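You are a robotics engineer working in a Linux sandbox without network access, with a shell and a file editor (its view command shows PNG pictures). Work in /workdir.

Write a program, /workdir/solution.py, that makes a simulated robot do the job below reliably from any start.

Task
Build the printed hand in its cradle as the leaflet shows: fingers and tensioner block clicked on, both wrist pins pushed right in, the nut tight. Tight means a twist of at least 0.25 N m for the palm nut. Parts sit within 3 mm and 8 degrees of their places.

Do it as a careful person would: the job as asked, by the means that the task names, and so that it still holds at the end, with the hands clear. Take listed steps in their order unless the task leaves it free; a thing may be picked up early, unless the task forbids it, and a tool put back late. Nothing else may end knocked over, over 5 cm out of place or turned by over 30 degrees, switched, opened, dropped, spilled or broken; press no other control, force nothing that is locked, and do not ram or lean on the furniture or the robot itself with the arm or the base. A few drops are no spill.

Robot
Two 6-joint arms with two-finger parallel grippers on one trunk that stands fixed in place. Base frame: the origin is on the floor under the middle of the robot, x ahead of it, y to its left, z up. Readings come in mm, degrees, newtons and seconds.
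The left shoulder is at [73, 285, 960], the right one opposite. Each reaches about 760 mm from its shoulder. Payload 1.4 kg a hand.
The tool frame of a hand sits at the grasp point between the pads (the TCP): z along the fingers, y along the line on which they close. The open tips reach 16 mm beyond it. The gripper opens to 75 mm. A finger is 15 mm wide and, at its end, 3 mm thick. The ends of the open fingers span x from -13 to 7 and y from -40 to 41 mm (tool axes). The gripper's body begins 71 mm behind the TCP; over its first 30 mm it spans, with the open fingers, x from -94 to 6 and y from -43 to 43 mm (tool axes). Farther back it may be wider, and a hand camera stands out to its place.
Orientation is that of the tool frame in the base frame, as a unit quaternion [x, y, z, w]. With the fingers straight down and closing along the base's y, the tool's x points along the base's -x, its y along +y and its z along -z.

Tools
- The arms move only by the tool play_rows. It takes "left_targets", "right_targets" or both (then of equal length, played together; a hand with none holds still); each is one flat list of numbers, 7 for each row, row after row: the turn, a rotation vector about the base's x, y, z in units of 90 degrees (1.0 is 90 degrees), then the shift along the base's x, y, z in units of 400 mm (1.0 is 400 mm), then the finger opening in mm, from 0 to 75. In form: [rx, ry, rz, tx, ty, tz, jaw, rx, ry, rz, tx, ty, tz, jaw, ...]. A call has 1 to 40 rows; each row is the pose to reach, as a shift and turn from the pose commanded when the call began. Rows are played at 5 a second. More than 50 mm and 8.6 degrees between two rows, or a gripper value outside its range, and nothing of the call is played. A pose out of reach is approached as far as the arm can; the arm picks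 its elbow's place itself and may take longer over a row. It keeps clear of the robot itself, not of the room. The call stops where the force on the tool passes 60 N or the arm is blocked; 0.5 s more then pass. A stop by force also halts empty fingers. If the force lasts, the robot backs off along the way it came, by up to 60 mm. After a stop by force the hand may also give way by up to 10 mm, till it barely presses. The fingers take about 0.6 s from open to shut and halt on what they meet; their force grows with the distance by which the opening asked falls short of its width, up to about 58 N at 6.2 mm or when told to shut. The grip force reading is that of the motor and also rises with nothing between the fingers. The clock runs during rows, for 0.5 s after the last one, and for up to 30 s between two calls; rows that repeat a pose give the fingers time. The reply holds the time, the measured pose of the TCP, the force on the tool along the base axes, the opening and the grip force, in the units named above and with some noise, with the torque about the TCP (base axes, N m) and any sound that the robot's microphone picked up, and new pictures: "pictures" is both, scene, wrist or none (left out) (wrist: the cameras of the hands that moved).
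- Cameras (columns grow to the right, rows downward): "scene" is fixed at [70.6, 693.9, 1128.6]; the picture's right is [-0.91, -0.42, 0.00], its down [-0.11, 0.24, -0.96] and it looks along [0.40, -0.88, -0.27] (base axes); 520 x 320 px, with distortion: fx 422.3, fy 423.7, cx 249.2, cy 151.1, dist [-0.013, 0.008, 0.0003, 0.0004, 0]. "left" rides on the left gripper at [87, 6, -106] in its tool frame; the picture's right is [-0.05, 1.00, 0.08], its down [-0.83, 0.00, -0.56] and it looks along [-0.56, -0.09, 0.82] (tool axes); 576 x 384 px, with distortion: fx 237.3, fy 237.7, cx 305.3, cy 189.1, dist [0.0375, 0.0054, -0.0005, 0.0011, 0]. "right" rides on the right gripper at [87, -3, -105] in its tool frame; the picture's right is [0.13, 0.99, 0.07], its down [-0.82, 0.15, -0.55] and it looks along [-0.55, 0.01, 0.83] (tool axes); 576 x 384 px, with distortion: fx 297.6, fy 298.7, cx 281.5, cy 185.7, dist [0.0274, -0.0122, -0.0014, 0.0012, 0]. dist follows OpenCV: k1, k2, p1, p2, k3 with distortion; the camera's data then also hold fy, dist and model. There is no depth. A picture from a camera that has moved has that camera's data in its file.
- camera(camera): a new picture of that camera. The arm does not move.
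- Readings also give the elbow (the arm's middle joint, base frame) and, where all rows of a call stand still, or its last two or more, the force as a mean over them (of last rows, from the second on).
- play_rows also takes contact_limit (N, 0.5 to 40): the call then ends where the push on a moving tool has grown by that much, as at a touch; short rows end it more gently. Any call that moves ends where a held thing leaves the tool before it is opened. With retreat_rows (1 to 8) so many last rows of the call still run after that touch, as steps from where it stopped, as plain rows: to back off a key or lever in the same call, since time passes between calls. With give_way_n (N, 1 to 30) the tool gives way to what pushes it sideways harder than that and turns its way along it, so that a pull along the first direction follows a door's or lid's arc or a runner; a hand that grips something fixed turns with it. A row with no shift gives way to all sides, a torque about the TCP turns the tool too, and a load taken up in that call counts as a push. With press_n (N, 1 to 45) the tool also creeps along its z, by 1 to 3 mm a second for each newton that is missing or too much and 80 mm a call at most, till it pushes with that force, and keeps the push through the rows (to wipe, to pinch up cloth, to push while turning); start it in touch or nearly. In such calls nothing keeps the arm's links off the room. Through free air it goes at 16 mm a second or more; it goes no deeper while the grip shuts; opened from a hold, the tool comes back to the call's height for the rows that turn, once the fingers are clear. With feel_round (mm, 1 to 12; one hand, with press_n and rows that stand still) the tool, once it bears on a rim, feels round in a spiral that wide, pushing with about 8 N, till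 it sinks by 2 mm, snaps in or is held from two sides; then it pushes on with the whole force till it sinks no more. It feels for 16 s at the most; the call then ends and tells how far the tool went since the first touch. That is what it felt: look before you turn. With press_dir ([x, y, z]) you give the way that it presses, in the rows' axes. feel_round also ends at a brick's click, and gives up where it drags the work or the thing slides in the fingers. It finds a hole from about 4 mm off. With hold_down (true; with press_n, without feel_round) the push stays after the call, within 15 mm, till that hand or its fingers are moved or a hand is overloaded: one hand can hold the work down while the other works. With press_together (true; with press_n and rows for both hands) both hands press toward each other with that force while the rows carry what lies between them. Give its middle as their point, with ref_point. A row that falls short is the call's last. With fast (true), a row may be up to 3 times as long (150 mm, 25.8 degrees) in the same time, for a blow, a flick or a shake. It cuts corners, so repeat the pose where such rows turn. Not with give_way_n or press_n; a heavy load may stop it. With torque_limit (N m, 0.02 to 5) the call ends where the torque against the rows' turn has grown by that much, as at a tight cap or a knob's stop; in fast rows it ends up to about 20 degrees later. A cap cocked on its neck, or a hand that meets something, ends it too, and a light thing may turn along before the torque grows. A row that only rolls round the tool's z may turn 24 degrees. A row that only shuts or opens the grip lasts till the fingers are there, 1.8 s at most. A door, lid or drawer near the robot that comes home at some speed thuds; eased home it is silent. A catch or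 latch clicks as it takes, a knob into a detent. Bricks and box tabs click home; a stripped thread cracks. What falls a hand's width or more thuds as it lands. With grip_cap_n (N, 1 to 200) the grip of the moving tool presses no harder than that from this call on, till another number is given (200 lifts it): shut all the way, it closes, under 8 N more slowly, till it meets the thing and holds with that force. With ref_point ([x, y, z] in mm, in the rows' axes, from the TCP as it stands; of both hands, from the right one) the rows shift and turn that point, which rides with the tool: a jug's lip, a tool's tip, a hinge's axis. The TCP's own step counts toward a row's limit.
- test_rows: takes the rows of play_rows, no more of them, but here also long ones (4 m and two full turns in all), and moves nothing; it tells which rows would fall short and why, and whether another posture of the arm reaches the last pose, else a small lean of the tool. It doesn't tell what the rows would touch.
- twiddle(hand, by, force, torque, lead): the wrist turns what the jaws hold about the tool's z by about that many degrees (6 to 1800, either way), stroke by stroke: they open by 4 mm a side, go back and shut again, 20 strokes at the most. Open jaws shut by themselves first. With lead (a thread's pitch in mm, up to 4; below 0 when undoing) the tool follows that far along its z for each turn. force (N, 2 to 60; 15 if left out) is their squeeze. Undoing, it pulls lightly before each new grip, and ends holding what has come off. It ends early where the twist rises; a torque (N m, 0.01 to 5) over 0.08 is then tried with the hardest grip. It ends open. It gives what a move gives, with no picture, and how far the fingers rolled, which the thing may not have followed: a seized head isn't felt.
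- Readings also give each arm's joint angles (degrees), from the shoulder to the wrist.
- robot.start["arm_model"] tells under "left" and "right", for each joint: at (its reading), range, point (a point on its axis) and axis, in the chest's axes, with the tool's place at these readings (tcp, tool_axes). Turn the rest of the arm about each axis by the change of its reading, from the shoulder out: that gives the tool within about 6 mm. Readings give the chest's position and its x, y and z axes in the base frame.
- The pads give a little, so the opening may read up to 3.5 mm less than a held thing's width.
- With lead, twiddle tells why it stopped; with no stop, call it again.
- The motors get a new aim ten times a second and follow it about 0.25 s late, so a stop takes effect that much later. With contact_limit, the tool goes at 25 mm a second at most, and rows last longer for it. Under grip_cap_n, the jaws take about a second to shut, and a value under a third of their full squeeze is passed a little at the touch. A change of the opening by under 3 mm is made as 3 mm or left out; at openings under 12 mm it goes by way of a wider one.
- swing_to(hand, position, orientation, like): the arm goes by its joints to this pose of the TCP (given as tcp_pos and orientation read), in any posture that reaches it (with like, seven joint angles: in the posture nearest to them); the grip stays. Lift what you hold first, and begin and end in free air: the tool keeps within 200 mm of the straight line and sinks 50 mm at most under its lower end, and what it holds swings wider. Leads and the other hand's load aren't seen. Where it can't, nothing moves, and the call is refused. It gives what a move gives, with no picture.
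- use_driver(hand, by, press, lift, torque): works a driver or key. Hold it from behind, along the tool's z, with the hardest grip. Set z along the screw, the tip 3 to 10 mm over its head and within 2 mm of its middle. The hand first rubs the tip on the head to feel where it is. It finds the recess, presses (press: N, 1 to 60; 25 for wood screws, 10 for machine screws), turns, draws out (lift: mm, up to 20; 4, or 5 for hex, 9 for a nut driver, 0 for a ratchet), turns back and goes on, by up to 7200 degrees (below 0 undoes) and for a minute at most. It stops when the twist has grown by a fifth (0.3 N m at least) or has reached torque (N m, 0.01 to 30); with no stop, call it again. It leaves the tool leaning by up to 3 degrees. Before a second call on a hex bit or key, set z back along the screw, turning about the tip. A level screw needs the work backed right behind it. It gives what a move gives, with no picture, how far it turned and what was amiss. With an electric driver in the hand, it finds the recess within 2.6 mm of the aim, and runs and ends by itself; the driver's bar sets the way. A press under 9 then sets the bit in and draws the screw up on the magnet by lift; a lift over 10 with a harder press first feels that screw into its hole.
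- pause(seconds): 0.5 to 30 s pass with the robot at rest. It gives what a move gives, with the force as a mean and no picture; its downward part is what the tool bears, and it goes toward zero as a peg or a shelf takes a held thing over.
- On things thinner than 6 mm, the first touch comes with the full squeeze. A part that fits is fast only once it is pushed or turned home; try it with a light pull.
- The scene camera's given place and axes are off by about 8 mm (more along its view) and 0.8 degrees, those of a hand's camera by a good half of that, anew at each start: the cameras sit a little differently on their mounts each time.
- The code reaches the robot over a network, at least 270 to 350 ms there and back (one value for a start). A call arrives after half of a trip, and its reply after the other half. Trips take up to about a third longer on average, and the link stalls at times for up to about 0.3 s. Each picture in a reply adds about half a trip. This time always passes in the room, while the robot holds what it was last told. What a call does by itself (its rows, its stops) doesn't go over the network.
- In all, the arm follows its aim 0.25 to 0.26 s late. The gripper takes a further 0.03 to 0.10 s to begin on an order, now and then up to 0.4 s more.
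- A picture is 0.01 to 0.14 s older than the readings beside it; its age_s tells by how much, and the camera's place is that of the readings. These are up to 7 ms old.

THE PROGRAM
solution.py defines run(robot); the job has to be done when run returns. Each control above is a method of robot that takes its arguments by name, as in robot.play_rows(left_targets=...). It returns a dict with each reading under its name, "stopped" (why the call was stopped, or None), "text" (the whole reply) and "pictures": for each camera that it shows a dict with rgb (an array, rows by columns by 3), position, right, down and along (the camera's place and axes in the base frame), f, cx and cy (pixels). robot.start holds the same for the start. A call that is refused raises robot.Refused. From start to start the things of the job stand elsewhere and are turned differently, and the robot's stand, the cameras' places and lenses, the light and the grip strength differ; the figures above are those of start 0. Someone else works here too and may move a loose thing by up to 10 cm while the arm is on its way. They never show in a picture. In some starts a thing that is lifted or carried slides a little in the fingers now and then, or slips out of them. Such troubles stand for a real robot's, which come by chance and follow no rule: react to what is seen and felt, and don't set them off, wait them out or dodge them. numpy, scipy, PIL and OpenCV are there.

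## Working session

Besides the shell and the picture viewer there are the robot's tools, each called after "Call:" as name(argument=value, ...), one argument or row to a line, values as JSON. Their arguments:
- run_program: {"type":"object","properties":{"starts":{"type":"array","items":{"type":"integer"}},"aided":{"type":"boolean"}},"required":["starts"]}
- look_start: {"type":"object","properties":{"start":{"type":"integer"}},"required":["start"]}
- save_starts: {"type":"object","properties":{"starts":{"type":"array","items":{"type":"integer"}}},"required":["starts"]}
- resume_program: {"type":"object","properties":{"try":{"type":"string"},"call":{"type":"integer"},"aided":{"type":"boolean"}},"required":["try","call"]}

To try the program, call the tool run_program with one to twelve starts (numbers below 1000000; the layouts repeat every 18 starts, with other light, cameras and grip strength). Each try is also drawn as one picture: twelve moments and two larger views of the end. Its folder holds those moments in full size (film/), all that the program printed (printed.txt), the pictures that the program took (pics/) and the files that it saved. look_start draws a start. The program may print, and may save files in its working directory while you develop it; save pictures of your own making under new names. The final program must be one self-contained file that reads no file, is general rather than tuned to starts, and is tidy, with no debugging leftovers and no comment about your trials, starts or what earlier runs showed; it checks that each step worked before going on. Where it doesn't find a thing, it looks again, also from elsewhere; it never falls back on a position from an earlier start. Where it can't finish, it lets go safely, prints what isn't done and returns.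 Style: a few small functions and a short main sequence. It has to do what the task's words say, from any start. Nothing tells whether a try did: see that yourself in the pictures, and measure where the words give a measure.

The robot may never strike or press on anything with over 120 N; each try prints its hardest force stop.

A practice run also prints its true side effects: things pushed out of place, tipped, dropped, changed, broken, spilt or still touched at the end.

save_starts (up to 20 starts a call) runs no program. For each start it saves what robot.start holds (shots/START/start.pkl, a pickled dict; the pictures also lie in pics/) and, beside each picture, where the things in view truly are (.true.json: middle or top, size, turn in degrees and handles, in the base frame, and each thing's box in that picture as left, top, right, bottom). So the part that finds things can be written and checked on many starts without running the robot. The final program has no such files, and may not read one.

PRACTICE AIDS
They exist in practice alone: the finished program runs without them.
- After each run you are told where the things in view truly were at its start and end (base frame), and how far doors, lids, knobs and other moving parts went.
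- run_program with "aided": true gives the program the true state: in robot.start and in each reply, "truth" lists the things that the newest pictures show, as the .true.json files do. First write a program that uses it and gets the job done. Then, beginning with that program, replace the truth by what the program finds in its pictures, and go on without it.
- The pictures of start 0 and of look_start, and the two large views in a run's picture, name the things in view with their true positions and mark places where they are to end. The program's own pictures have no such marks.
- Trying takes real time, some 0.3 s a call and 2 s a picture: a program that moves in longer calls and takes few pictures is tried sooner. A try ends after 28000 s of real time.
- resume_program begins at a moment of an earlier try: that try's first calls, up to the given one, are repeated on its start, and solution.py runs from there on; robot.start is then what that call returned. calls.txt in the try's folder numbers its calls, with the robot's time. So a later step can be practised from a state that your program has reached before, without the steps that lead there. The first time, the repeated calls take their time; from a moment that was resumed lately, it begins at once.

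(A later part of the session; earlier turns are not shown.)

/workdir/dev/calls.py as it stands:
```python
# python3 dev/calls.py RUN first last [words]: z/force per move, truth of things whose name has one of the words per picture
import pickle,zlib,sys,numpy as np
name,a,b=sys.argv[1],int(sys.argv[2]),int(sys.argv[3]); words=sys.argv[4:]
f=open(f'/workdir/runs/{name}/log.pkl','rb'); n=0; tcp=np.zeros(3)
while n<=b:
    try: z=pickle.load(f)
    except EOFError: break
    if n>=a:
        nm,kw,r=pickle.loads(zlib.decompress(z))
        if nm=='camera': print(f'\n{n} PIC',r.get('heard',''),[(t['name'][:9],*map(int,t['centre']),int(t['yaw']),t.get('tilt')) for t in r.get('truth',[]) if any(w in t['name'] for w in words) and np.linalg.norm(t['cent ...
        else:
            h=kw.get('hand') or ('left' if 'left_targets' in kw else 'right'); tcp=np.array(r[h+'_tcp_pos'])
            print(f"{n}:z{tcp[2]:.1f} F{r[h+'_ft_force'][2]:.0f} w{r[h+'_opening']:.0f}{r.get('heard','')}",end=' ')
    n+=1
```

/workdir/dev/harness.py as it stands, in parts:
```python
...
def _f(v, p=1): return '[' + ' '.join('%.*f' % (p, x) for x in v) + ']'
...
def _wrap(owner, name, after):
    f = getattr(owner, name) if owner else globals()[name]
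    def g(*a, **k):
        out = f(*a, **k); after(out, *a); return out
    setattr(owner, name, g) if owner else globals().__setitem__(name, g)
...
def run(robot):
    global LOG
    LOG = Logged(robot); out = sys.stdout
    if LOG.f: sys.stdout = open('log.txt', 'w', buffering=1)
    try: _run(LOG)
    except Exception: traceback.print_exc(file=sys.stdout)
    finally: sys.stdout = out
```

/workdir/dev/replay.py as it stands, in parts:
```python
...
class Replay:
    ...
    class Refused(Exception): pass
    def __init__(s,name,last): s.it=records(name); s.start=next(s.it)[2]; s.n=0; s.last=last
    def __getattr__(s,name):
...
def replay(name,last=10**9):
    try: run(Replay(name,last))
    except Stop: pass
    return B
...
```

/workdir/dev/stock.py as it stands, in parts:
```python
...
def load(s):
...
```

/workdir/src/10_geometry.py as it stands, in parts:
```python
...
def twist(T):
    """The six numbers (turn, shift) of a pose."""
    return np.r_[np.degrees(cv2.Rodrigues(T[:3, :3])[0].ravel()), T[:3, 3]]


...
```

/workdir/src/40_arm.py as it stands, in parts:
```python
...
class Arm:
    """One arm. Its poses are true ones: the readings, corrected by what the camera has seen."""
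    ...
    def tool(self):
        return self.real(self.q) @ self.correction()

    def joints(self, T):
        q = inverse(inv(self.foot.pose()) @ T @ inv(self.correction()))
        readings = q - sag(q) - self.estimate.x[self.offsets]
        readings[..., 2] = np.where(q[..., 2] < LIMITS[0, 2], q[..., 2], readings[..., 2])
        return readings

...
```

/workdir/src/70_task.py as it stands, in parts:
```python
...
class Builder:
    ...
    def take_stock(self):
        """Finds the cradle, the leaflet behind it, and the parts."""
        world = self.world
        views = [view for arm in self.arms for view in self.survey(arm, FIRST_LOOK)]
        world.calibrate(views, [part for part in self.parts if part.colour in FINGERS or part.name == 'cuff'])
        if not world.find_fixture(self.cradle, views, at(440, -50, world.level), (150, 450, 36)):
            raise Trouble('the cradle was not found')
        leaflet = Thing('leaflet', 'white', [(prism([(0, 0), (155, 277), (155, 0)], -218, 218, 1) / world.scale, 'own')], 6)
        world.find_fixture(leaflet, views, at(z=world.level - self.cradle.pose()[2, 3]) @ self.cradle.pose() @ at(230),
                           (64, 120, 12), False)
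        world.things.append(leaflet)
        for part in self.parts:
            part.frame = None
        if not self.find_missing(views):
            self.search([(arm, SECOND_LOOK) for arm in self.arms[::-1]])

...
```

Call:
run_program(
  starts=[18,19,20,21,24,27,28,29,30,31,33,34],
  aided=true,
)

```text
start 18: the program ran to its end; ended at 3080 s after 1633 calls; force stops 0; side effects: none; picture: runs/019_start18/film.png
truly, at the start (base frame, mm): printed palm middle [301.0, -70.0, 761.0], turned -76.0 degrees; tendon bar middle [381.0, -658.0, 750.0], turned -165.0 degrees; palm cover middle [454.0, -21.0, 747.0], turned -97.0 degrees; forearm cuff middle [618.0, 162.0, 769.0], turned -154.0 degrees; wrist pin middle [435.0, -423.0, 751.0], turned 164.0 degrees; wrist pin middle [496.0, -397.0, 751.0], turned -48.0 degrees; thumb link middle [323.0, 97.0, 751.0], turned 57.0 degrees; thumb tip middle [618.0, -189.0, 751.0], turned 121.0 degrees; finger link middle [539.0, -462.0, 751.0], turned -23.0 degrees; finger tip middle [487.0, 114.0, 751.0], turned 56.0 degrees; finger link middle [416.0, -121.0, 751.0], turned 94.0 degrees; finger tip middle [477.0, -737.0, 751.0], turned -156.0 degrees; finger link middle [306.0, -442.0, 751.0], turned 136.0 degrees; finger tip middle [282.0, -330.0, 751.0], turned 168.0 degrees; finger link middle [616.0, -106.0, 751.0], turned 17.0 degrees; finger tip middle [565.0, 11.0, 751.0], turned -27.0 degrees
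truly, at the end (base frame, mm): printed palm middle [486.0, -256.0, 782.0], turned -84.0 degrees; palm cover middle [477.0, -269.0, 789.0], turned -84.0 degrees; forearm cuff middle [622.0, 161.0, 769.0], turned -154.0 degrees; wrist pin middle [435.0, -423.0, 751.0], turned 164.0 degrees; wrist pin middle [496.0, -397.0, 751.0], turned -48.0 degrees; thumb link middle [490.0, -193.0, 772.0], turned -85.0 degrees; thumb tip middle [618.0, -189.0, 751.0], turned 121.0 degrees; finger link middle [550.0, -217.0, 772.0], turned -84.0 degrees; finger tip middle [588.0, -207.0, 772.0], turned -84.0 degrees; finger link middle [560.0, -245.0, 772.0], turned -86.0 degrees; finger tip middle [603.0, -240.0, 772.0], turned -86.0 degrees; finger link middle [560.0, -275.0, 772.0], turned -86.0 degrees; finger tip middle [600.0, -275.0, 772.0], turned -86.0 degrees; finger link middle [551.0, -305.0, 772.0], turned -85.0 degrees; finger tip middle [584.0, -308.0, 772.0], turned -85.0 degrees; palm nut middle [464.0, -269.0, 800.0], turned -14.0 degrees

start 19: the simulator could not run this start; take another

start 20: the simulator could not run this start; take another

start 21: the simulator could not run this start; take another

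start 24: the simulator could not run this start; take another

start 27: the simulator could not run this start; take another

start 28: the simulator could not run this start; take another

start 29: the simulator could not run this start; take another

start 30: the simulator could not run this start; take another

start 31: the simulator could not run this start; take another

start 33: the simulator could not run this start; take another

start 34: the simulator could not run this start; take another
```

```bash
cd /workdir; ls -d runs/019* runs/02* 2>/dev/null; ls -la runs/019_start*/ | grep -E "log|:$" | head -50; df -h /workdir | tail -1; free -m | head -2; du -sh runs
```

```text
runs/019_start18
runs/019_start19
runs/019_start20
runs/019_start21
runs/019_start24
runs/019_start27
runs/019_start28
runs/019_start29
runs/019_start30
runs/019_start31
runs/019_start33
runs/019_start34
runs/019_start18/:
-rw-r--r--  1 agent agent 120924033 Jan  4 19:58 log.pkl
-rw-r--r--  1 agent agent     40372 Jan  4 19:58 log.txt
runs/019_start19/:
-rw-r--r--  1 agent agent 8185434 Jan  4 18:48 log.pkl
-rw-r--r--  1 agent agent       0 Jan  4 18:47 log.txt
runs/019_start20/:
-rw-r--r--  1 agent agent 10207382 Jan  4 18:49 log.pkl
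-rw-r--r--  1 agent agent        0 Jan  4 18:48 log.txt
runs/019_start21/:
-rw-r--r--  1 agent agent 8870114 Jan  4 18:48 log.pkl
-rw-r--r--  1 agent agent       0 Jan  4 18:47 log.txt
runs/019_start24/:
-rw-r--r--  1 agent agent 7792832 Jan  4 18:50 log.pkl
-rw-r--r--  1 agent agent       0 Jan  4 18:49 log.txt
runs/019_start27/:
-rw-r--r--  1 agent agent 7715184 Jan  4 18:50 log.pkl
-rw-r--r--  1 agent agent       0 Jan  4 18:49 log.txt
runs/019_start28/:
-rw-r--r--  1 agent agent 9961125 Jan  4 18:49 log.pkl
-rw-r--r--  1 agent agent       0 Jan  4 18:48 log.txt
runs/019_start29/:
-rw-r--r--  1 agent agent 8380179 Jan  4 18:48 log.pkl
-rw-r--r--  1 agent agent       0 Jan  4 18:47 log.txt
runs/019_start30/:
-rw-r--r--  1 agent agent 9788155 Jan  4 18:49 log.pkl
-rw-r--r--  1 agent agent       0 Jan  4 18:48 log.txt
runs/019_start31/:
-rw-r--r--  1 agent agent 8684714 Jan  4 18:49 log.pkl
-rw-r--r--  1 agent agent       0 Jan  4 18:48 log.txt
runs/019_start33/:
-rw-r--r--  1 agent agent 8776546 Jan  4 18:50 log.pkl
-rw-r--r--  1 agent agent       0 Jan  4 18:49 log.txt
runs/019_start34/:
-rw-r--r--  1 agent agent 9288958 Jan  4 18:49 log.pkl
-rw-r--r--  1 agent agent       0 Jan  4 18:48 log.txt
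/dev/vda        252G  3.7G   78G   5% /
               total        used        free      shared  buff/cache   available
Mem:            3984         286        3772          13          98        3697
2.0G	runs
```

```bash
cd /workdir && for s in 19 20 21 24 27 28 29 30 31 33 34; do python3 - $s <<'EOF'
import sys,pickle,os,time
d=f'/workdir/runs/019_start{sys.argv[1]}/'; f=open(d+'log.pkl','rb'); n=0
while True:
    try: pickle.load(f); n+=1
    except Exception: break
print(sys.argv[1],n,time.strftime('%H:%M:%S',time.gmtime(os.path.getmtime(d+'log.pkl'))),time.strftime('%H:%M:%S',time.gmtime(os.path.getmtime(d+'printed.txt'))),repr(open(d+'printed.txt').read()[-150:]))
EOF
done; grep -v -E "confirm True|hold w|rub |grip \(\)|heard: snap" runs/019_start18/log.txt | sed -n '/WIND True/,$p' | cut -c1-170 | head -40
```

```text
19 40 18:48:47 18:47:47 ''
20 40 18:49:52 18:48:51 ''
21 40 18:48:48 18:47:47 ''
24 39 18:50:02 18:49:05 ''
27 39 18:50:15 18:49:21 ''
28 40 18:49:37 18:48:33 ''
29 40 18:48:47 18:47:47 ''
30 39 18:49:18 18:48:19 ''
31 40 18:49:36 18:48:33 ''
33 40 18:50:19 18:49:24 ''
34 39 18:49:33 18:48:35 ''
  #1533 WIND True z=31.2 w=23.5 tq=0.57
  #1537 FAST nut True t=None real=4154
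#1537 t=242 PLAN cuff at [615 170 744 -64 0] left cost 10 w 14 lean 36  relay [442 18 744 15 0]
cuff: the hand was held up
#1553 t=243 PLAN cuff at [615 167 743 -63 1] left cost 10 w 14 lean 36  relay [442 18 743 15 0]
cuff: the hand was held up
#1580 t=246 PLAN cuff at [616 169 743 -63 1] left cost 10 w 14 lean 36  relay [442 18 743 15 0]
cuff: the hand was held up
#1603 t=250 PLAN cuff at [620 165 743 -62 2] left cost 9 w 14 lean 36  relay [442 18 743 15 0]
cuff: the hand was held up
#1618 t=253 PLAN cuff at [620 166 742 -63 3] left cost 10 w 14 lean 36  relay [442 18 743 15 0]
cuff: the hand was held up
NOT DONE cuff
```

```bash
cd /workdir && export OMP_NUM_THREADS=1 OPENBLAS_NUM_THREADS=1
rm -rf runs/019_start{19,20,21,24,27,28,29,30,31,33,34}/log.pkl; cat > /tmp/dbg.py <<'EOF'
exec(open('dev/replay.py').read())
import resource
_s=Arm.settle; _g=Arm.glide; hist=[]
def g2(a,T):
    r=_g(a,T); hist.append('      %d err %s F %s q %s bias %s'%(LOG.n,_f(np.r_[twist(a.tool()@inv(T))[:3],(a.tool()-T)[:3,3]]),_f(a.force,0),_f(a.joints(T),0),_f(a.bias))); return r
def s2(a,T,w):
    hist.clear()
    try: return _s(a,T,w)
    except Trouble: print('HELD',w,*hist[:3],hist[-1],sep='\n@'); raise
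Arm.glide=g2; Arm.settle=s2
b=replay('019_start18',int(sys.argv[1])); print('@',time.process_time(),resource.getrusage(0).ru_maxrss)
EOF
timeout 570 python3 /tmp/dbg.py 1560 > /tmp/r.txt 2>&1; grep -E "^@|HELD|DIVERG|PLAN palm" /tmp/r.txt | cut -c1-170; sed -n '/#588 t=/,/#617/p' runs/019_start18/log.txt | cut -c1-140; sed -n '/#1537 t=/,/#1580/p' runs/019_start18/log.txt | cut -c1-140
```

```text
#38 t=57 PLAN palm at [279 -87 744 14 0] right cost 4 w 14 lean 0  
HELD
@2
@      471 err [-0.1 0.2 -0.2 1.2 -0.3 -6.8] F [-1 -1 -1] q [8 49 64 36 2 -6] bias [-0.1 -0.5 0.2 0.9 -0.1 -0.0]
@      472 err [0.0 0.5 0.1 -2.6 0.2 1.6] F [6 0 -1] q [8 49 64 36 2 -6] bias [-0.1 -0.2 0.1 0.5 0.1 0.0]
@      473 err [-0.2 0.5 -0.1 -2.9 -0.7 -0.1] F [-4 -1 2] q [8 49 64 36 2 -6] bias [-0.1 0.3 -0.4 0.2 -0.1 -0.0]
@      478 err [0.3 -0.7 0.1 5.8 0.6 6.7] F [-8 -0 0] q [8 49 64 36 2 -6] bias [0.2 -0.1 0.1 0.2 0.3 0.2]
HELD
@(2, 2, 5)
@      598 err [0.6 -0.9 0.3 -5.6 4.4 4.3] F [-2 1 7] q [12 77 13 71 10 20] bias [-0.2 2.0 -1.5 2.0 -0.6 0.3]
@      599 err [1.0 -0.8 0.3 -5.5 3.7 4.8] F [0 2 7] q [12 77 13 71 10 20] bias [-0.3 2.0 -1.0 2.0 0.7 0.1]
@      600 err [0.8 -0.9 0.3 -6.3 4.4 4.5] F [5 4 6] q [12 77 13 71 10 20] bias [-0.6 2.0 -2.0 2.0 1.2 -0.2]
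@      605 err [0.4 -0.7 0.2 -5.7 1.6 4.1] F [-6 2 6] q [12 77 13 71 10 20] bias [-1.3 2.0 -0.2 2.0 2.0 -0.8]
HELD
@4
@      1544 err [0.2 -0.9 0.6 8.2 3.1 6.8] F [-9 1 -0] q [-9 62 37 59 27 52] bias [0.3 -2.0 2.0 -2.0 -0.4 -1.3]
@      1545 err [0.1 -1.1 0.4 8.3 -0.8 8.8] F [2 -1 -1] q [-9 62 37 59 27 52] bias [0.4 -2.0 2.0 -2.0 0.0 -0.9]
@      1546 err [-0.4 -1.9 0.3 8.8 0.1 11.1] F [-4 1 0] q [-9 62 37 59 27 52] bias [0.1 -1.8 2.0 -1.7 -0.0 -0.6]
@      1551 err [-0.4 -1.7 -0.2 7.5 -0.9 8.4] F [5 0 0] q [-9 62 37 59 27 52] bias [0.2 -1.9 2.0 -1.9 -0.6 -0.9]
@ 159.621917056 641520
#588 t=169 PLAN purple tip at [623 -176 743 -104 1] right cost 19 w 40 lean 18  relay [357 -103 744 15 0]
  #590 confirm True e=0.44 c=0.42 lat 9.2 ray 3.7 rot 1.6 | true [-10.7 5.7 -1.4] 121 0
  #597 confirm True e=0.39 c=0.22 lat 7.8 ray 1.3 rot 0.7 | true [-17.7 12.5 -1.4] 121 0
purple tip: the hand was held up
#607 t=171 PLAN purple tip at [639 -189 744 -103 1] right cost 14 w 16 lean 18 (12, 0, 0) relay [379 -89 744 135 0]
  #610 find purple tip 1v 0.22 [623 -176 744 -101 0] | true [-2.2 -0.7 -1.5] 121 0
  #610 confirm False e=0.49 c=0.28 lat 0.3 ray -0.4 rot 2.2 | true [-2.2 -0.7 -1.5] 121 0
#610 t=173 PLAN purple tip at [623 -176 744 -101 0] right cost 17 w 40 lean 18  relay [357 -103 744 15 0]
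  #613 confirm True e=0.46 c=0.44 lat 10.1 ray 2.6 rot 1.9 | true [-11.6 6.5 -1.5] 121 0
  #617 find purple tip 1v 0.19 NOT FOUND 
#1537 t=242 PLAN cuff at [615 170 744 -64 0] left cost 10 w 14 lean 36  relay [442 18 744 15 0]
  #1542 confirm True e=0.70 c=0.97 lat 2.2 ray 6.3 rot 1.3 | true [-0.5 2.1 -0.4] -154 0
cuff: the hand was held up
#1553 t=243 PLAN cuff at [615 167 743 -63 1] left cost 10 w 14 lean 36  relay [442 18 743 15 0]
  #1555 confirm True e=0.67 c=0.98 lat 1.6 ray 6.9 rot 1.5 | true [-1.8 1.2 -0.4] -154 0
  #1562 confirm True e=0.49 c=0.86 lat 0.6 ray -0.8 rot 1.0 | true [-1.3 0.5 -0.2] -154 0
cuff: the hand was held up
#1580 t=246 PLAN cuff at [616 169 743 -63 1] left cost 10 w 14 lean 36  relay [442 18 743 15 0]
```

```bash
cd /workdir && python3 dev/pics.py 019_start18 590 597 610 613 -c 2 -s 1 && grep -E "^ +(rub|#[0-9]+ (press|grip|WIND|play))" runs/019_start18/log.txt | sed -n '/#1231 WIND/,/#1298 WIND/p;/#1336 WIND/,/#1365 /p;/#1512 WIND/,/#1533 WIND/p' | cut -c1-110
```

```text
4 (768, 1152, 3)
  #1231 WIND False z=32.5 w=23.8 tq=0.08
      rub 6 0.17 w=24.0 [-0.8 -0.3 -1.0 -0.8 0.6 2.4]
      rub 6 0.27 w=23.8 [-0.3 -0.2 -1.8 -2.8 -0.3 2.9]
      #1248 grip () w=23.5 56.2 
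      #1249 press 5 [3 0 4] [0.04 0.23 0.17] [0.0 -0.8 0.5 -2.6 -0.5 2.4] 
      rub 6 0.05 w=21.7 [-0.1 -2.1 -0.4 -10.1 -0.8 2.8]
    #1251 play_rows F=[0.3, -0.2, 0.3] w=0.0 stopped in row 4 (right hand): the held thing left the tool; the 
      rub 6 -0.01 w=0.0 [-1.2 -4.4 -20.1 -17.8 7.7 1.5]
  #1252 WIND False z=32.0 w=0.0 tq=-0.01
      rub 6 0.14 w=23.8 [-0.5 -0.9 -0.9 -3.7 1.1 2.7]
    #1265 play_rows F=[1.2, 0.1, 0.7] w=0.0 stopped in row 6 (right hand): the held thing left the tool; the c
      rub 6 0.0 w=0.0 [0.0 -3.8 -0.2 -18.3 -0.8 1.3]
  #1266 WIND False z=31.3 w=0.0 tq=0.0
      rub 6 0.17 w=23.8 [-0.4 -0.6 -1.0 -4.1 1.2 3.0]
    #1282 play_rows F=[-0.2, 2.1, 1.0] w=1.8 stopped in row 6 (right hand): the held thing left the tool; the 
      rub 6 0.05 w=0.0 [0.3 -3.9 0.3 -18.8 -1.6 1.8]
  #1283 WIND False z=30.9 w=0.0 tq=0.05
      rub 6 0.2 w=23.8 [-0.4 -1.0 -1.1 -3.5 0.9 2.4]
      #1294 grip () w=23.5 57.0 
      #1295 press 5 [2 2 2] [0.02 0.17 0.18] [-0.3 -0.9 0.4 -3.2 0.8 1.5] 
      rub 6 0.05 w=21.4 [-0.2 -2.0 -0.5 -9.2 -0.5 2.2]
    #1297 play_rows F=[-0.4, -0.1, 0.2] w=0.0 stopped in row 3 (right hand): the held thing left the tool; the
      rub 6 -0.01 w=0.0 [-1.1 -3.9 -28.1 -17.4 8.9 1.0]
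  #1298 WIND False z=31.0 w=0.0 tq=-0.01
  #1336 WIND False z=30.6 w=0.0 tq=0.05
      rub 6 0.22 w=23.8 [-0.5 -0.9 -0.8 -2.8 0.4 2.2]
      #1354 grip () w=23.5 56.3 
      #1355 press 5 [4 0 1] [0.01 0.25 0.22] [0.1 -0.8 0.8 -3.3 0.4 1.5] 
      #1356 press 5 [-2 -1 1] [0.09 0.21 0.28] [-0.1 -0.8 1.0 -2.9 0.8 1.9] 
      #1357 press 5 [-3 -1 2] [0.05 -0.05 0.32] [-0.0 -0.7 1.6 -2.7 0.7 2.1] 
      #1358 press 5 [2 -0 1] [-0.01 0.06 0.27] [-0.1 -0.7 1.8 -2.7 0.3 1.8] 
      #1359 press 5 [0 0 -1] [-0.06 0.24 0.42] [0.1 -0.6 2.0 -2.6 0.7 1.6] 
      #1360 press 5 [-3 -1 3] [0.05 0.14 0.32] [0.1 -0.7 2.2 -2.6 0.5 2.4] 
      #1361 press 5 [1 -0 2] [0.03 0.23 0.35] [-0.0 -0.7 2.4 -2.4 -0.1 2.2] 
      #1362 press 5 [-2 -0 0] [-0.03 0.18 0.38] [0.1 -0.7 2.0 -2.2 0.2 1.7] 
      #1363 press 5 [-4 -0 2] [0.00 -0.12 0.40] [-0.2 -0.6 2.4 -2.4 0.2 2.3] 
      #1364 press 5 [-0 2 1] [0.01 0.17 0.42] [0.0 -0.7 2.0 -2.5 -0.2 1.7] 
      #1365 press 5 [-0 0 3] [0.09 0.29 0.41] [0.2 -0.8 2.0 -2.5 -0.2 2.1] 
  #1512 WIND False z=31.2 w=23.4 tq=-0.03
      rub 6 0.11 w=23.8 [-0.2 -0.7 -0.9 -3.3 -0.1 2.6]
      rub 6 0.11 w=23.9 [0.1 -0.7 -0.8 -1.6 -0.8 2.8]
      rub 6 0.22 w=24.0 [0.2 -0.1 -0.9 0.1 -1.2 2.7]
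      #1524 grip () w=23.6 56.1 
      #1525 press 5 [2 -0 1] [0.06 0.00 0.24] [0.1 -0.1 1.0 0.1 -1.2 1.9] 
      #1526 press 5 [-2 1 2] [0.07 0.02 0.25] [0.2 -0.1 1.5 0.4 -1.3 2.3] 
      #1527 press 5 [-1 -0 2] [0.08 0.00 0.24] [0.2 -0.0 2.1 0.3 -1.2 2.1] 
      #1528 press 5 [1 -0 2] [0.01 0.06 0.21] [0.1 0.0 3.2 -0.0 -1.0 2.1] 
      #1529 press 5 [2 0 2] [-0.11 0.05 0.25] [0.1 -0.2 3.4 -0.5 -1.1 1.9] 
      #1530 press 5 [3 -0 2] [0.06 -0.06 0.38] [0.1 -0.3 2.4 -0.9 -1.4 1.6] 
      #1531 press 5 [3 -0 2] [0.05 -0.03 0.44] [0.3 -0.5 2.1 -1.0 -1.4 1.7] 
      #1532 press 5 [-2 0 2] [0.04 -0.13 0.44] [0.2 -0.1 2.2 -0.7 -1.5 2.3] 
      #1533 press 5 [4 0 2] [-0.08 -0.08 0.57] [0.2 -0.1 2.0 -1.2 -1.3 1.7] 
  #1533 WIND True z=31.2 w=23.5 tq=0.57
```

View /workdir/v/a.png

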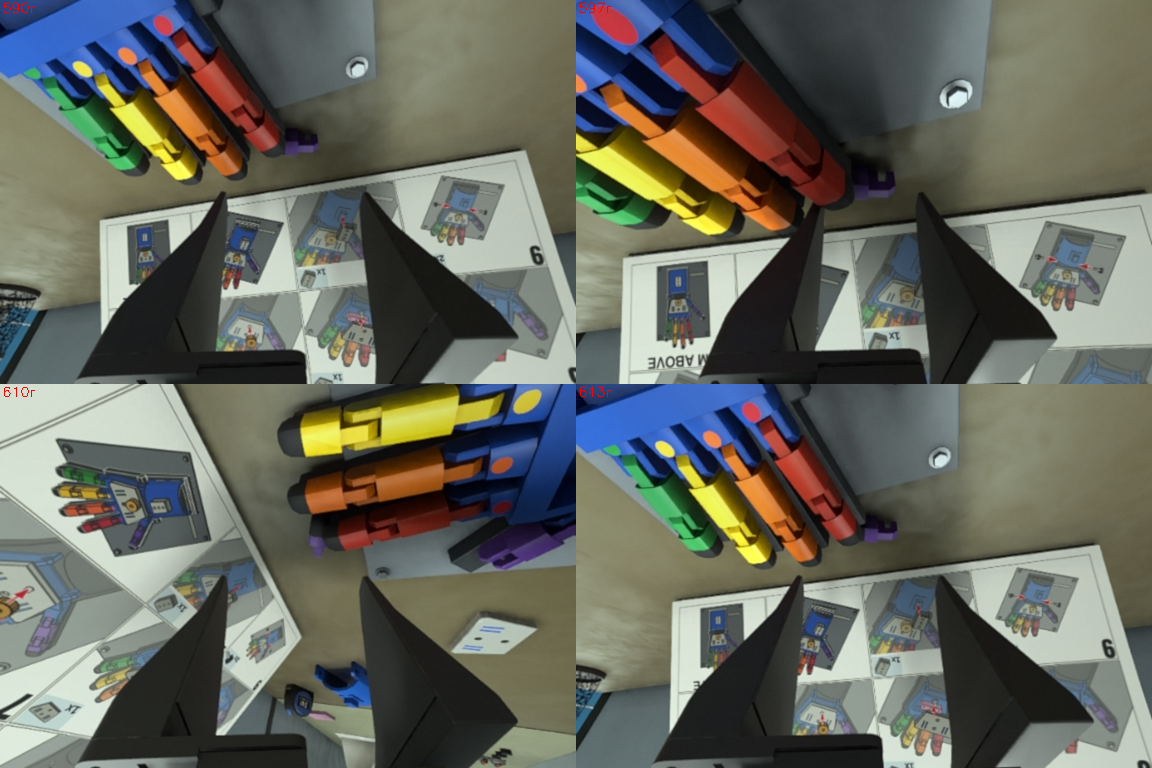

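```bash
cd /workdir && python3 - <<'EOF'
import pickle,zlib
f=open('/workdir/runs/019_start18/log.pkl','rb'); n=0; m=0
while n<1540:
    z=pickle.load(f)
    if n>1040:
        nm,kw,r=pickle.loads(zlib.decompress(z))
        if nm=='camera':
            t=[t for t in r.get('truth',[]) if 'nut' in t['name'] or 'printed' in t['name']]
            if n<1048: print(t[-1])
            print(n,'max tq %.2f'%m,[(t['centre'][2],t['yaw']) for t in t],end=' | '); m=0
        else: m=max(m,r['right_wrist_torque'][2])
    n+=1
EOF
python3 dev/calls.py 019_start18 466 480 "finger tip"
```

```text
{'name': 'palm nut', 'centre': [464.0, -269.0, 807.0], 'size': [25.0, 25.0, 13.0], 'yaw': -55.0, 'tilt': 0, 'foot_top_z': [801.0, 813.0]}
1042 max tq 0.00 [(783.0, -83.0), (807.0, -55.0)] | {'name': 'printed palm', 'centre': [486.0, -255.0, 782.0], 'size': [118.0, 116.0, 38.0], 'yaw': -83.0, 'tilt': 0, 'foot_top_z': [764.0, 801.0]}
1047 max tq 0.05 [(782.0, -83.0)] | 1066 max tq 0.08 [(782.0, -84.0), (806.0, 64.0)] | 1085 max tq 0.12 [(782.0, -83.0), (805.0, -174.0)] | 1104 max tq 0.11 [(782.0, -84.0), (805.0, -53.0)] | 1123 max tq 0.09 [(782.0, -84.0), (804.0, 66.0)] | 1142 max tq 0.09 [(782.0, -84.0), (803.0, -173.0)] | 1160 max tq 0.09 [(782.0, -83.0), (803.0, -51.0)] | 1178 max tq 0.09 [(782.0, -83.0), (802.0, 70.0)] | 1195 max tq 0.10 [(782.0, -84.0), (801.0, -166.0)] | 1214 max tq 0.11 [(782.0, -83.0), (801.0, -45.0)] | 1235 max tq 0.09 [(782.0, -84.0), (800.0, 77.0)] | 1256 max tq 0.27 [(782.0, -83.0)] | 1270 max tq 0.14 [(782.0, -83.0), (800.0, 46.0)] | 1287 max tq 0.17 [(782.0, -84.0), (800.0, 45.0)] | 1302 max tq 0.20 [(782.0, -84.0)] | 1314 max tq 0.15 [(782.0, -83.0), (800.0, 44.0)] | 1328 max tq 0.18 [(782.0, -84.0), (800.0, 44.0)] | 1340 max tq 0.18 [(782.0, -84.0), (800.0, 43.0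)] | 1426 max tq 0.48 [(782.0, -83.0), (800.0, 5.0)] | 1469 max tq 0.43 [(782.0, -84.0), (800.0, -1.0)] | 1485 max tq 0.17 [(782.0, -84.0)] | 1516 max tq 0.29 [(782.0, -85.0), (800.0, -7.0)] | 1537 max tq 0.57 [(782.0, -84.0)] | 466:z802.5 F2 w16 467:z793.5 F4 w16 
468 PIC  [('finger ti', 601, -238, 778, -83, 1), ('finger ti', 600, -272, 772, -85, 0), ('finger ti', 584, -306, 772, -84, 0)]
469:z800.6 F-2 w16 
470 PIC  [('finger ti', 600, -238, 783, -83, 1), ('finger ti', 600, -272, 772, -85, 0), ('finger ti', 584, -306, 772, -84, 0)]
471:z801.4 F-1 w16 472:z809.7 F-1 w16 473:z808.1 F2 w16 474:z805.9 F-0 w16 475:z805.9 F-2 w16 476:z806.9 F-1 w16 477:z805.2 F0 w16 478:z815.1 F0 w16 479:z859.9 F-2 w16 480:z817.2 F1 w16 
```

```bash
cd /workdir && export OMP_NUM_THREADS=1 OPENBLAS_NUM_THREADS=1; cat > /tmp/prof.py <<'EOF'
exec(open('dev/replay.py').read())
import resource,cProfile,pstats
print('base',resource.getrusage(0).ru_maxrss//1024)
for o,n in ((Builder,'survey'),(World,'calibrate'),(World,'find_fixture'),(Builder,'take_stock'),(Builder,'__init__')):
    _wrap(o,n,lambda *a,n=n: print(n,'%.0f s'%time.process_time(),resource.getrusage(0).ru_maxrss//1024))
cProfile.run("b=replay('019_start18',70)",'/tmp/p'); print(resource.getrusage(0).ru_maxrss//1024)
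pstats.Stats('/tmp/p').sort_stats('tottime').print_stats(9)
EOF
python3 /tmp/prof.py | grep -v -E "^ *#|^$|STOCK" | cut -c1-150; unset OMP_NUM_THREADS OPENBLAS_NUM_THREADS;  python3 /tmp/prof.py | grep take_stock
```

```text
base 85
__init__ 1 s 159
survey 1 s 189
survey 2 s 259
calibrate 25 s 336
find_fixture 35 s 388
find_fixture 36 s 388
take_stock 62 s 388
471
Mon Jan  4 20:08:35 2027    /tmp/p
         24267984 function calls (24150720 primitive calls) in 61.167 seconds
   Ordered by: internal time
   List reduced from 561 to 9 due to restriction <9>
   ncalls  tottime  percall  cumtime  percall filename:lineno(function)
   331214   10.245    0.000   10.245    0.000 {method 'reduce' of 'numpy.ufunc' objects}
    61572    6.079    0.000    8.531    0.000 solution.py:370(<genexpr>)
    69513    5.669    0.000    5.669    0.000 {remap}
    56462    2.785    0.000    2.785    0.000 {method 'reduceat' of 'numpy.ufunc' objects}
   567504    2.495    0.000    2.495    0.000 {Rodrigues}
     2404    1.954    0.001    1.954    0.001 {GaussianBlur}
    28065    1.910    0.000    5.153    0.000 solution.py:163(_crossings)
    19716    1.760    0.000   21.557    0.001 solution.py:364(agreement)
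    41983    1.344    0.000    6.892    0.000 solution.py:59(unit)
take_stock 106 s 388
```

```bash
cd /workdir && wc -l src/* && cat src/70_task.py
```

```text
  191 src/10_geometry.py
  113 src/20_shapes.py
  101 src/30_picture.py
  227 src/40_arm.py
  318 src/50_world.py
  237 src/60_plan.py
  342 src/70_task.py
 1529 total
# ---------------------------------------------------------------- the job

# Where the fingers go for pictures of the table: bearing, distance and height from an arm's foot, roll and lean.
FIRST_LOOK = [(bearing, 390, -25, -90, 0) for bearing in (70, 45, 20, -5, -30)] + [
    (-45, 360, 0, 0, 15), (-20, 280, 0, 0, 0), (10, 380, 0, 0, 20), (60, 300, 0, 0, 2)]
SECOND_LOOK = [(60, 440, -60, 0, 15), (40, 560, -60, 0, 30), (10, 500, -60, -45, 15), (-10, 500, -60, 0, 30),
               (-30, 380, -60, -45, 15), (0, 260, -60, -45, 0), (30, 380, -60, 90, 0), (60, 500, -60, 90, 15)]
NUDGES = [(-0.5, 0), (-0.5, 0), (-1.2, 1.2), (-1.2, -1.2), (1, -1.2), (1, 1.2)]


class Builder:
    def __init__(self, robot):
        self.cradle = Thing('cradle', 'grey', cradle_solids(), 2.5)
        self.parts, self.grasp = kit(self.cradle), None
        self.world = World([self.cradle, *self.parts])
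        self.arms = [Arm(robot, side, self.world.estimate) for side in ('left', 'right')]
        for self.arm in self.arms:
            self.arm.find_camera(robot.start['pictures'][self.arm.side])

    def use(self, arm):
        """Hands the work to an arm; the other one makes way."""
        self.arms[arm is self.arms[0]].park()
        self.arm = arm

    # Looking

    def survey(self, arm, stations):
        """Pictures of an arm's side of the table."""
        self.use(arm)
        views, sign, arm.jaw = [], np.sign(arm.foot.base[1, 3]), 75
        for bearing, distance, height, roll, lean in stations:
            T = at(yaw=sign * bearing) @ pose((0, 180 - lean, 0), (distance, 0, height)) @ at(yaw=-sign * roll)
            arm.travel(arm.real(inverse(T)))
            views.append(arm.photograph())
        return views

    def take_stock(self):
        """Finds the cradle, the leaflet behind it, and the parts."""
        world = self.world
        views = [view for arm in self.arms for view in self.survey(arm, FIRST_LOOK)]
        world.calibrate(views, [part for part in self.parts if part.colour in FINGERS or part.name == 'cuff'])
        if not world.find_fixture(self.cradle, views, at(440, -50, world.level), (150, 450, 36)):
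            raise Trouble('the cradle was not found')
        leaflet = Thing('leaflet', 'white', [(prism([(0, 0), (155, 277), (155, 0)], -218, 218, 1) / world.scale, 'own')], 6)
        world.find_fixture(leaflet, views, at(z=world.level - self.cradle.pose()[2, 3]) @ self.cradle.pose() @ at(230),
                           (64, 120, 12), False)
        world.things.append(leaflet)
        for part in self.parts:
            part.frame = None
        if not self.find_missing(views):
            self.search([(arm, SECOND_LOOK) for arm in self.arms[::-1]])

    def find_missing(self, views):
        """Looks for the parts whose places are not known, those of plain colours last. Tells whether all were found."""
        return all([part.frame or self.world.find(part, views, self.cradle.pose() @ at(85), (315, 660), part.likely_rests())
                    for part in sorted(self.parts, key=lambda part: (part.least_score, 'orange' in part.name, 'tip' not in part.name))])

    def search(self, rounds):
        return any(self.find_missing(self.survey(arm, stations)) for arm, stations in rounds)

    def locate(self, part, spot):
        """Looks for a part all over the table, first on the side of the given spot."""
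        arms = sorted(self.arms, key=lambda arm: norm(arm.foot.base[:3, 3] - spot))
        self.search([(arm, stations) for arm in arms for stations in (SECOND_LOOK, FIRST_LOOK)])
        if not part.frame:
            raise Trouble('it was not found')

    def look(self, skip=None):
        """Takes a picture and learns from the things in it that lie where they were."""
        world, view = self.world, self.arm.photograph()
        for thing in [self.cradle, *self.parts]:
            if thing.frame and thing is not skip:
                sighting = world.track(view, thing, 3, 0.1 if thing.shape.radius > 60 else 0.4, FIRM)
                if sighting and sighting.edges > 0.3:
                    world.accept(sighting)
        world.estimate.solve()
        return view

    def doubt_hand(self):
        """The parts that don't click have some play, so a touch may have moved them."""
        for part in self.parts:
            if part.mounted and not part.clicks:
                self.world.put(part, self.seat(part), part.base, IN_PLACE)

    def confirm(self, part):
        """Looks at a loose part from nearby. Tells whether it lies as was thought; if not, finds it anew."""
        world, middle = self.world, self.world.middle(part)
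        view = self.look(part)
        sighting = world.track(view, part, 7, 0.2, FIRM)
        if sighting and sighting.edges > 0.38 and sighting.colours > 0.1:
            world.put(part, part.pose(), world.table, ON_TABLE)
            world.accept(sighting)
            world.estimate.solve()
            return True
        if not world.find(part, [view], at(*middle), (130 + part.shape.radius,) * 2, part.likely_rests()):
            self.locate(part, middle)
        return False

    def inspect_hold(self, part, anew=False):
        """Sees how the part sits in the fingers, and returns the tool's pose in the part's frame."""
        world, view = self.world, self.look(part)
        if self.arm.opening < self.grasp.width / 2:
            raise Trouble('it is not in the hand')
        sighting = world.track(view, part, 6, 0.1, FIRM)
        if sighting and sighting.edges > 0.3:
            slipped = not near(sighting.pose, world.seen_from(view, part.pose()), 6, 6)
            if slipped or anew:
                world.put(part, part.pose(), Hand(self.arm), SLIPPED if slipped else GRIPPED, PAD)
            world.accept(sighting)
            world.estimate.solve()
        return inv(part.frame.local())

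    def seat(self, part):
        """Where a part belongs, turned the way that is nearest to how it is now."""
        return min((part.base.pose() @ self.world.rescaled(place) for place in part.places),
                   key=lambda T: norm((T - part.pose())[:3, :3]))

    # Carrying

    def approach(self, part, grasp):
        """Brings the open jaws round a part. Tells whether it was still there."""
        self.use(grasp.arm)
        arm, arm.jaw, T = grasp.arm, 75, tool_pose(grasp, part.pose())
        arm.travel(at(z=10) @ T @ at(*moved(inv(T), self.world.middle(part))[:2] - (8, 0), -55 - 0.4 * part.shape.radius))
        if not self.confirm(part):
            return False
        arm.grip(grasp.opening)
        arm.settle(at(z=19) @ tool_pose(grasp, part.pose()), 4)
        if not self.confirm(part):
            return False
        arm.settle(at(z=17) @ tool_pose(grasp, part.pose()), (2, 2, 5))
        part.touched = True
        arm.settle(tool_pose(grasp, part.pose()), 1.3)
        return True

    def lift(self, part, grasp):
        arm = self.arm
        held = inv(arm.tool()) @ part.pose() @ grasp.hold
        held = pose(twist(held)[:3] * Y, moved(held, PAD) * (1, 0, 1)) @ at(*-PAD) @ inv(grasp.hold)
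        arm.grip(0)
        if abs(arm.opening + 1.5 - grasp.width) > 4:
            raise Trouble('the grip missed')
        self.grasp = grasp
        self.world.put(part, Hand(arm).pose() @ held, Hand(arm), GRIPPED, PAD)
        arm.rise(50)
        self.inspect_hold(part)

    def set_down(self, part, T):
        arm = self.arm
        arm.travel(at(z=50) @ T @ inv(part.frame.local()))
        hold = self.inspect_hold(part, True)
        arm.settle(at(z=5) @ T @ hold, 2.5)
        arm.press(T @ hold)
        self.world.put(part, T, self.world.table, ON_TABLE)
        self.let_go(self.grasp.width + 12)

    def let_go(self, opening, height=50):
        self.grasp = None
        self.arm.grip(opening)
        self.arm.rise(height)

    def fetch(self, part):
        """Gets a part into a hand that can mount it, setting it down on the way where another grasp is needed."""
        for _ in range(8):
            if not part.frame:
                self.locate(part, self.cradle.pose()[:3, 3])
            grasp, relay = plan(self.world, self.arms, part, self.cradle)
            if self.approach(part, grasp):
                self.lift(part, grasp)
                if relay is None:
                    return
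                self.set_down(part, relay)
        raise Trouble('it could not be taken')

    def recover(self, part):
        """After a mishap: lifts the hand clear, lays down what it still holds, or sees where a lost part went."""
        arm, world = self.arm, self.world
        if not self.grasp:
            return self.let_go(arm.opening + 8)
        spot = arm.tool()[:3, 3]
        arm.rise(np.clip(world.level + 110 - spot[2], 5, 60))
        if arm.opening > 2:
            return self.set_down(part, plan_rest(world, arm, part, self.cradle))
        self.grasp = part.frame = None
        arm.grip(75)
        world.find(part, [self.look()], at(*spot), (150, 150), part.rests)

    # Joining

    def lower(self, part, hold, start):
        """Brings a held part towards its place till it bears lightly on something. Returns how far off it is."""
        arm, way, seat = self.arm, part.base.pose()[:3, :3] @ unit(part.entry), self.seat(part)
        for depth in np.linspace(start, 0, int(start / 4) + 2)[1:]:
            arm.press(at(*way * depth) @ seat @ hold, rows=1)
            if (arm.tool() - seat @ hold)[:3, 3] @ way > depth + 4:
                break
        arm.press(at(*way * depth) @ seat @ hold, -4 * way, PAD)
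        self.doubt_hand()
        self.inspect_hold(part)
        return (part.pose() - self.seat(part))[:3, 3]

    def insert(self, part):
        arm, arm.sounds = self.arm, ''
        way, start = part.base.pose()[:3, :3] @ unit(part.entry), norm(part.entry) * self.world.scale + 3
        for nudge in NUDGES:
            hold = at(*nudge) @ self.inspect_hold(part, True)
            arm.settle(at(*way * (start + 2)) @ self.seat(part) @ hold, 2)
            self.doubt_hand()
            hold = at(*nudge) @ self.inspect_hold(part)
            arm.settle(at(*way * start) @ self.seat(part) @ hold, 0.7 + 1.3 * abs(way))
            off = self.lower(part, hold, start)
            if 'snap' in arm.sounds or off @ way < (4.5 if part.clicks else 3.5) and norm(np.cross(off, way)) < 2.7:
                return
            arm.press(at(*way * (start - off @ way)) @ arm.tool())
        raise Trouble('it did not go in')

    def mount(self, part):
        arm, world = self.arm, self.world
        poses = [part.base.pose() @ world.rescaled(at(*part.entry * 1.3) @ place) @ inv(part.frame.local()) for place in part.places]
        arm.travel(at(z=45) @ min(poses, key=lambda T: arm.strain(T) + abs(arm.joints(T)[5]) / 100))
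        self.insert(part)
        if part.clicks and part.entry[2]:
            arm.snap_in(arm.tool(), [world.middle(part)])
        else:
            arm.press(arm.tool())
        part.mounted = True
        world.put(part, self.seat(part), part.base, IN_PLACE)
        self.let_go(self.grasp.width + 6)
        arm.grip(75)
        self.doubt_hand()
        self.look()

    def bridge(self, part):
        """Clicks a finger part on with one fingertip while the other keeps the palm from tipping."""
        world, palm = self.world, self.parts[0]
        spot = self.seat(part) @ world.rescaled(at(part.shape.middle[0], 0, 18))
        arm, T, anchor = plan_bridge(world, self.arms, palm, spot, ON_PALM + ON_LINKS * (part.base is not palm))
        self.use(arm)
        arm.grip(norm(anchor - spot[:3, 3]) - 2.7)
        arm.travel(at(z=35) @ T)
        before, arm.sounds = self.seat(part), ''
        self.doubt_hand()
        self.look()
        change = self.seat(part) @ inv(before)
        arm.settle(at(z=8) @ change @ T, (1, 1, 3))
        arm.snap_in(change @ T, moved(change, spot[:3, 3] + np.outer((0.4, 0.15, -0.1), anchor - spot[:3, 3])))
        arm.rise(40)

    def squeeze(self, pin):
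        """Pinches a wrist pin's head and the palm's lug together."""
        arm, scale = self.arm, self.world.scale
        ends = scale * (pin.places[0][:3, 3] + [(-5, -1, 4.2), (-5, 1, 4.2)])
        grip = min((straddling(*ends, lean) for lean in range(10, 27, 4)), key=lambda T: arm.strain(pin.base.pose() @ T))
        arm.grip(24.3 * scale + 12)
        arm.travel(at(z=45) @ pin.base.pose() @ grip)
        self.look()
        arm.settle(at(z=12) @ pin.base.pose() @ grip, (1, 1, 3))
        arm.settle(pin.base.pose() @ grip, 1)
        for force in (10, 20, 30, 40, 200):
            arm.grip(0, force)
        self.let_go(arm.opening + 8)

    def tighten(self, T):
        """Turns the nut with a hard grip and a measured torque. Tells whether it held against that."""
        arm = self.arm
        arm.grip(0)
        for torque in np.minimum(0.4 + np.arange(24) / 10, 0.8):
            arm.press(T @ at(yaw=yaw_of(inv(T) @ arm.tool())), -5 * Z, torque=torque)
            if not 0.2 < arm.torque[2] < 0.5:
                break
        return arm.torque[2] > 0.38

    def wind(self, centre, width):
        """One stroke on the nut, with a grip that slips before the thread can strip. Tells whether the nut is tight."""
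        arm, arm.jaw, poses = self.arm, width + 12, plan_stroke(self.arm, centre)
        arm.follow([arm.joints(at(z=16) @ poses[0])])
        arm.settle(at(z=13) @ poses[0], (1.5, 1.5, 4))
        arm.settle(poses[0], 1.2)
        arm.grip(0, 24)
        for batch in np.array_split(poses, len(poses) // 7 + 1):
            if arm.opening < width - 5:
                return False
            arm.rub(batch, 5, 24)
            if arm.torque[2] > 0.19 and self.tighten(batch[-1]):
                return True
        return self.tighten(poses[-1])

    def screw(self, nut):
        """Runs the nut down its stud. Tells whether it got tight."""
        world, width = self.world, 24.8 * self.world.scale
        for _ in range(36):
            tight = self.wind(self.seat(nut) @ at(z=7), width)
            self.arm.press(self.arm.tool())
            self.let_go(width + 12, 16)
            self.doubt_hand()
            world.put(nut, self.seat(nut), nut.base, (0.3, 0.3, 30, 0.3, 0.3, 3))
            self.look()
            nut.places = [at(2.2, 0, np.clip((inv(nut.base.pose()) @ nut.pose())[2, 3] / world.scale, 30, 38))]
            if tight:
                return True
        return False

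    def fasten(self, part):
        """Makes a part fast where the leaflet asks for that. Tells whether it is."""
        if part.name == 'nut':
            return self.screw(part)
        for _ in range(2):
            if 'snap' not in self.arm.sounds and part.colour in FINGERS:
                self.bridge(part)
            elif 'snap' not in self.arm.sounds and 'pin' in part.name.split():
                self.squeeze(part)
        return not part.clicks or 'snap' in self.arm.sounds

    def add(self, part):
        """Takes a part from wherever it lies and joins it to the hand, starting afresh after a mishap."""
        for attempt in range(5):
            try:
                if attempt:
                    self.recover(part)
                if not part.mounted:
                    self.fetch(part)
                    self.mount(part)
                return self.fasten(part)
            except Trouble as trouble:
                print(f'{part.name}: {trouble}')
        with contextlib.suppress(Trouble):
            self.recover(part)
        return False


def run(robot):
    builder = Builder(robot)
    builder.take_stock()
    for part in builder.parts:
        if part.base is not builder.cradle and not part.base.mounted:
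            continue
        if ONLY and not any(word in part.name for word in ONLY):
            continue
        if not builder.add(part):
            print('NOT DONE', part.name)
    for arm in builder.arms:
        arm.park()
```

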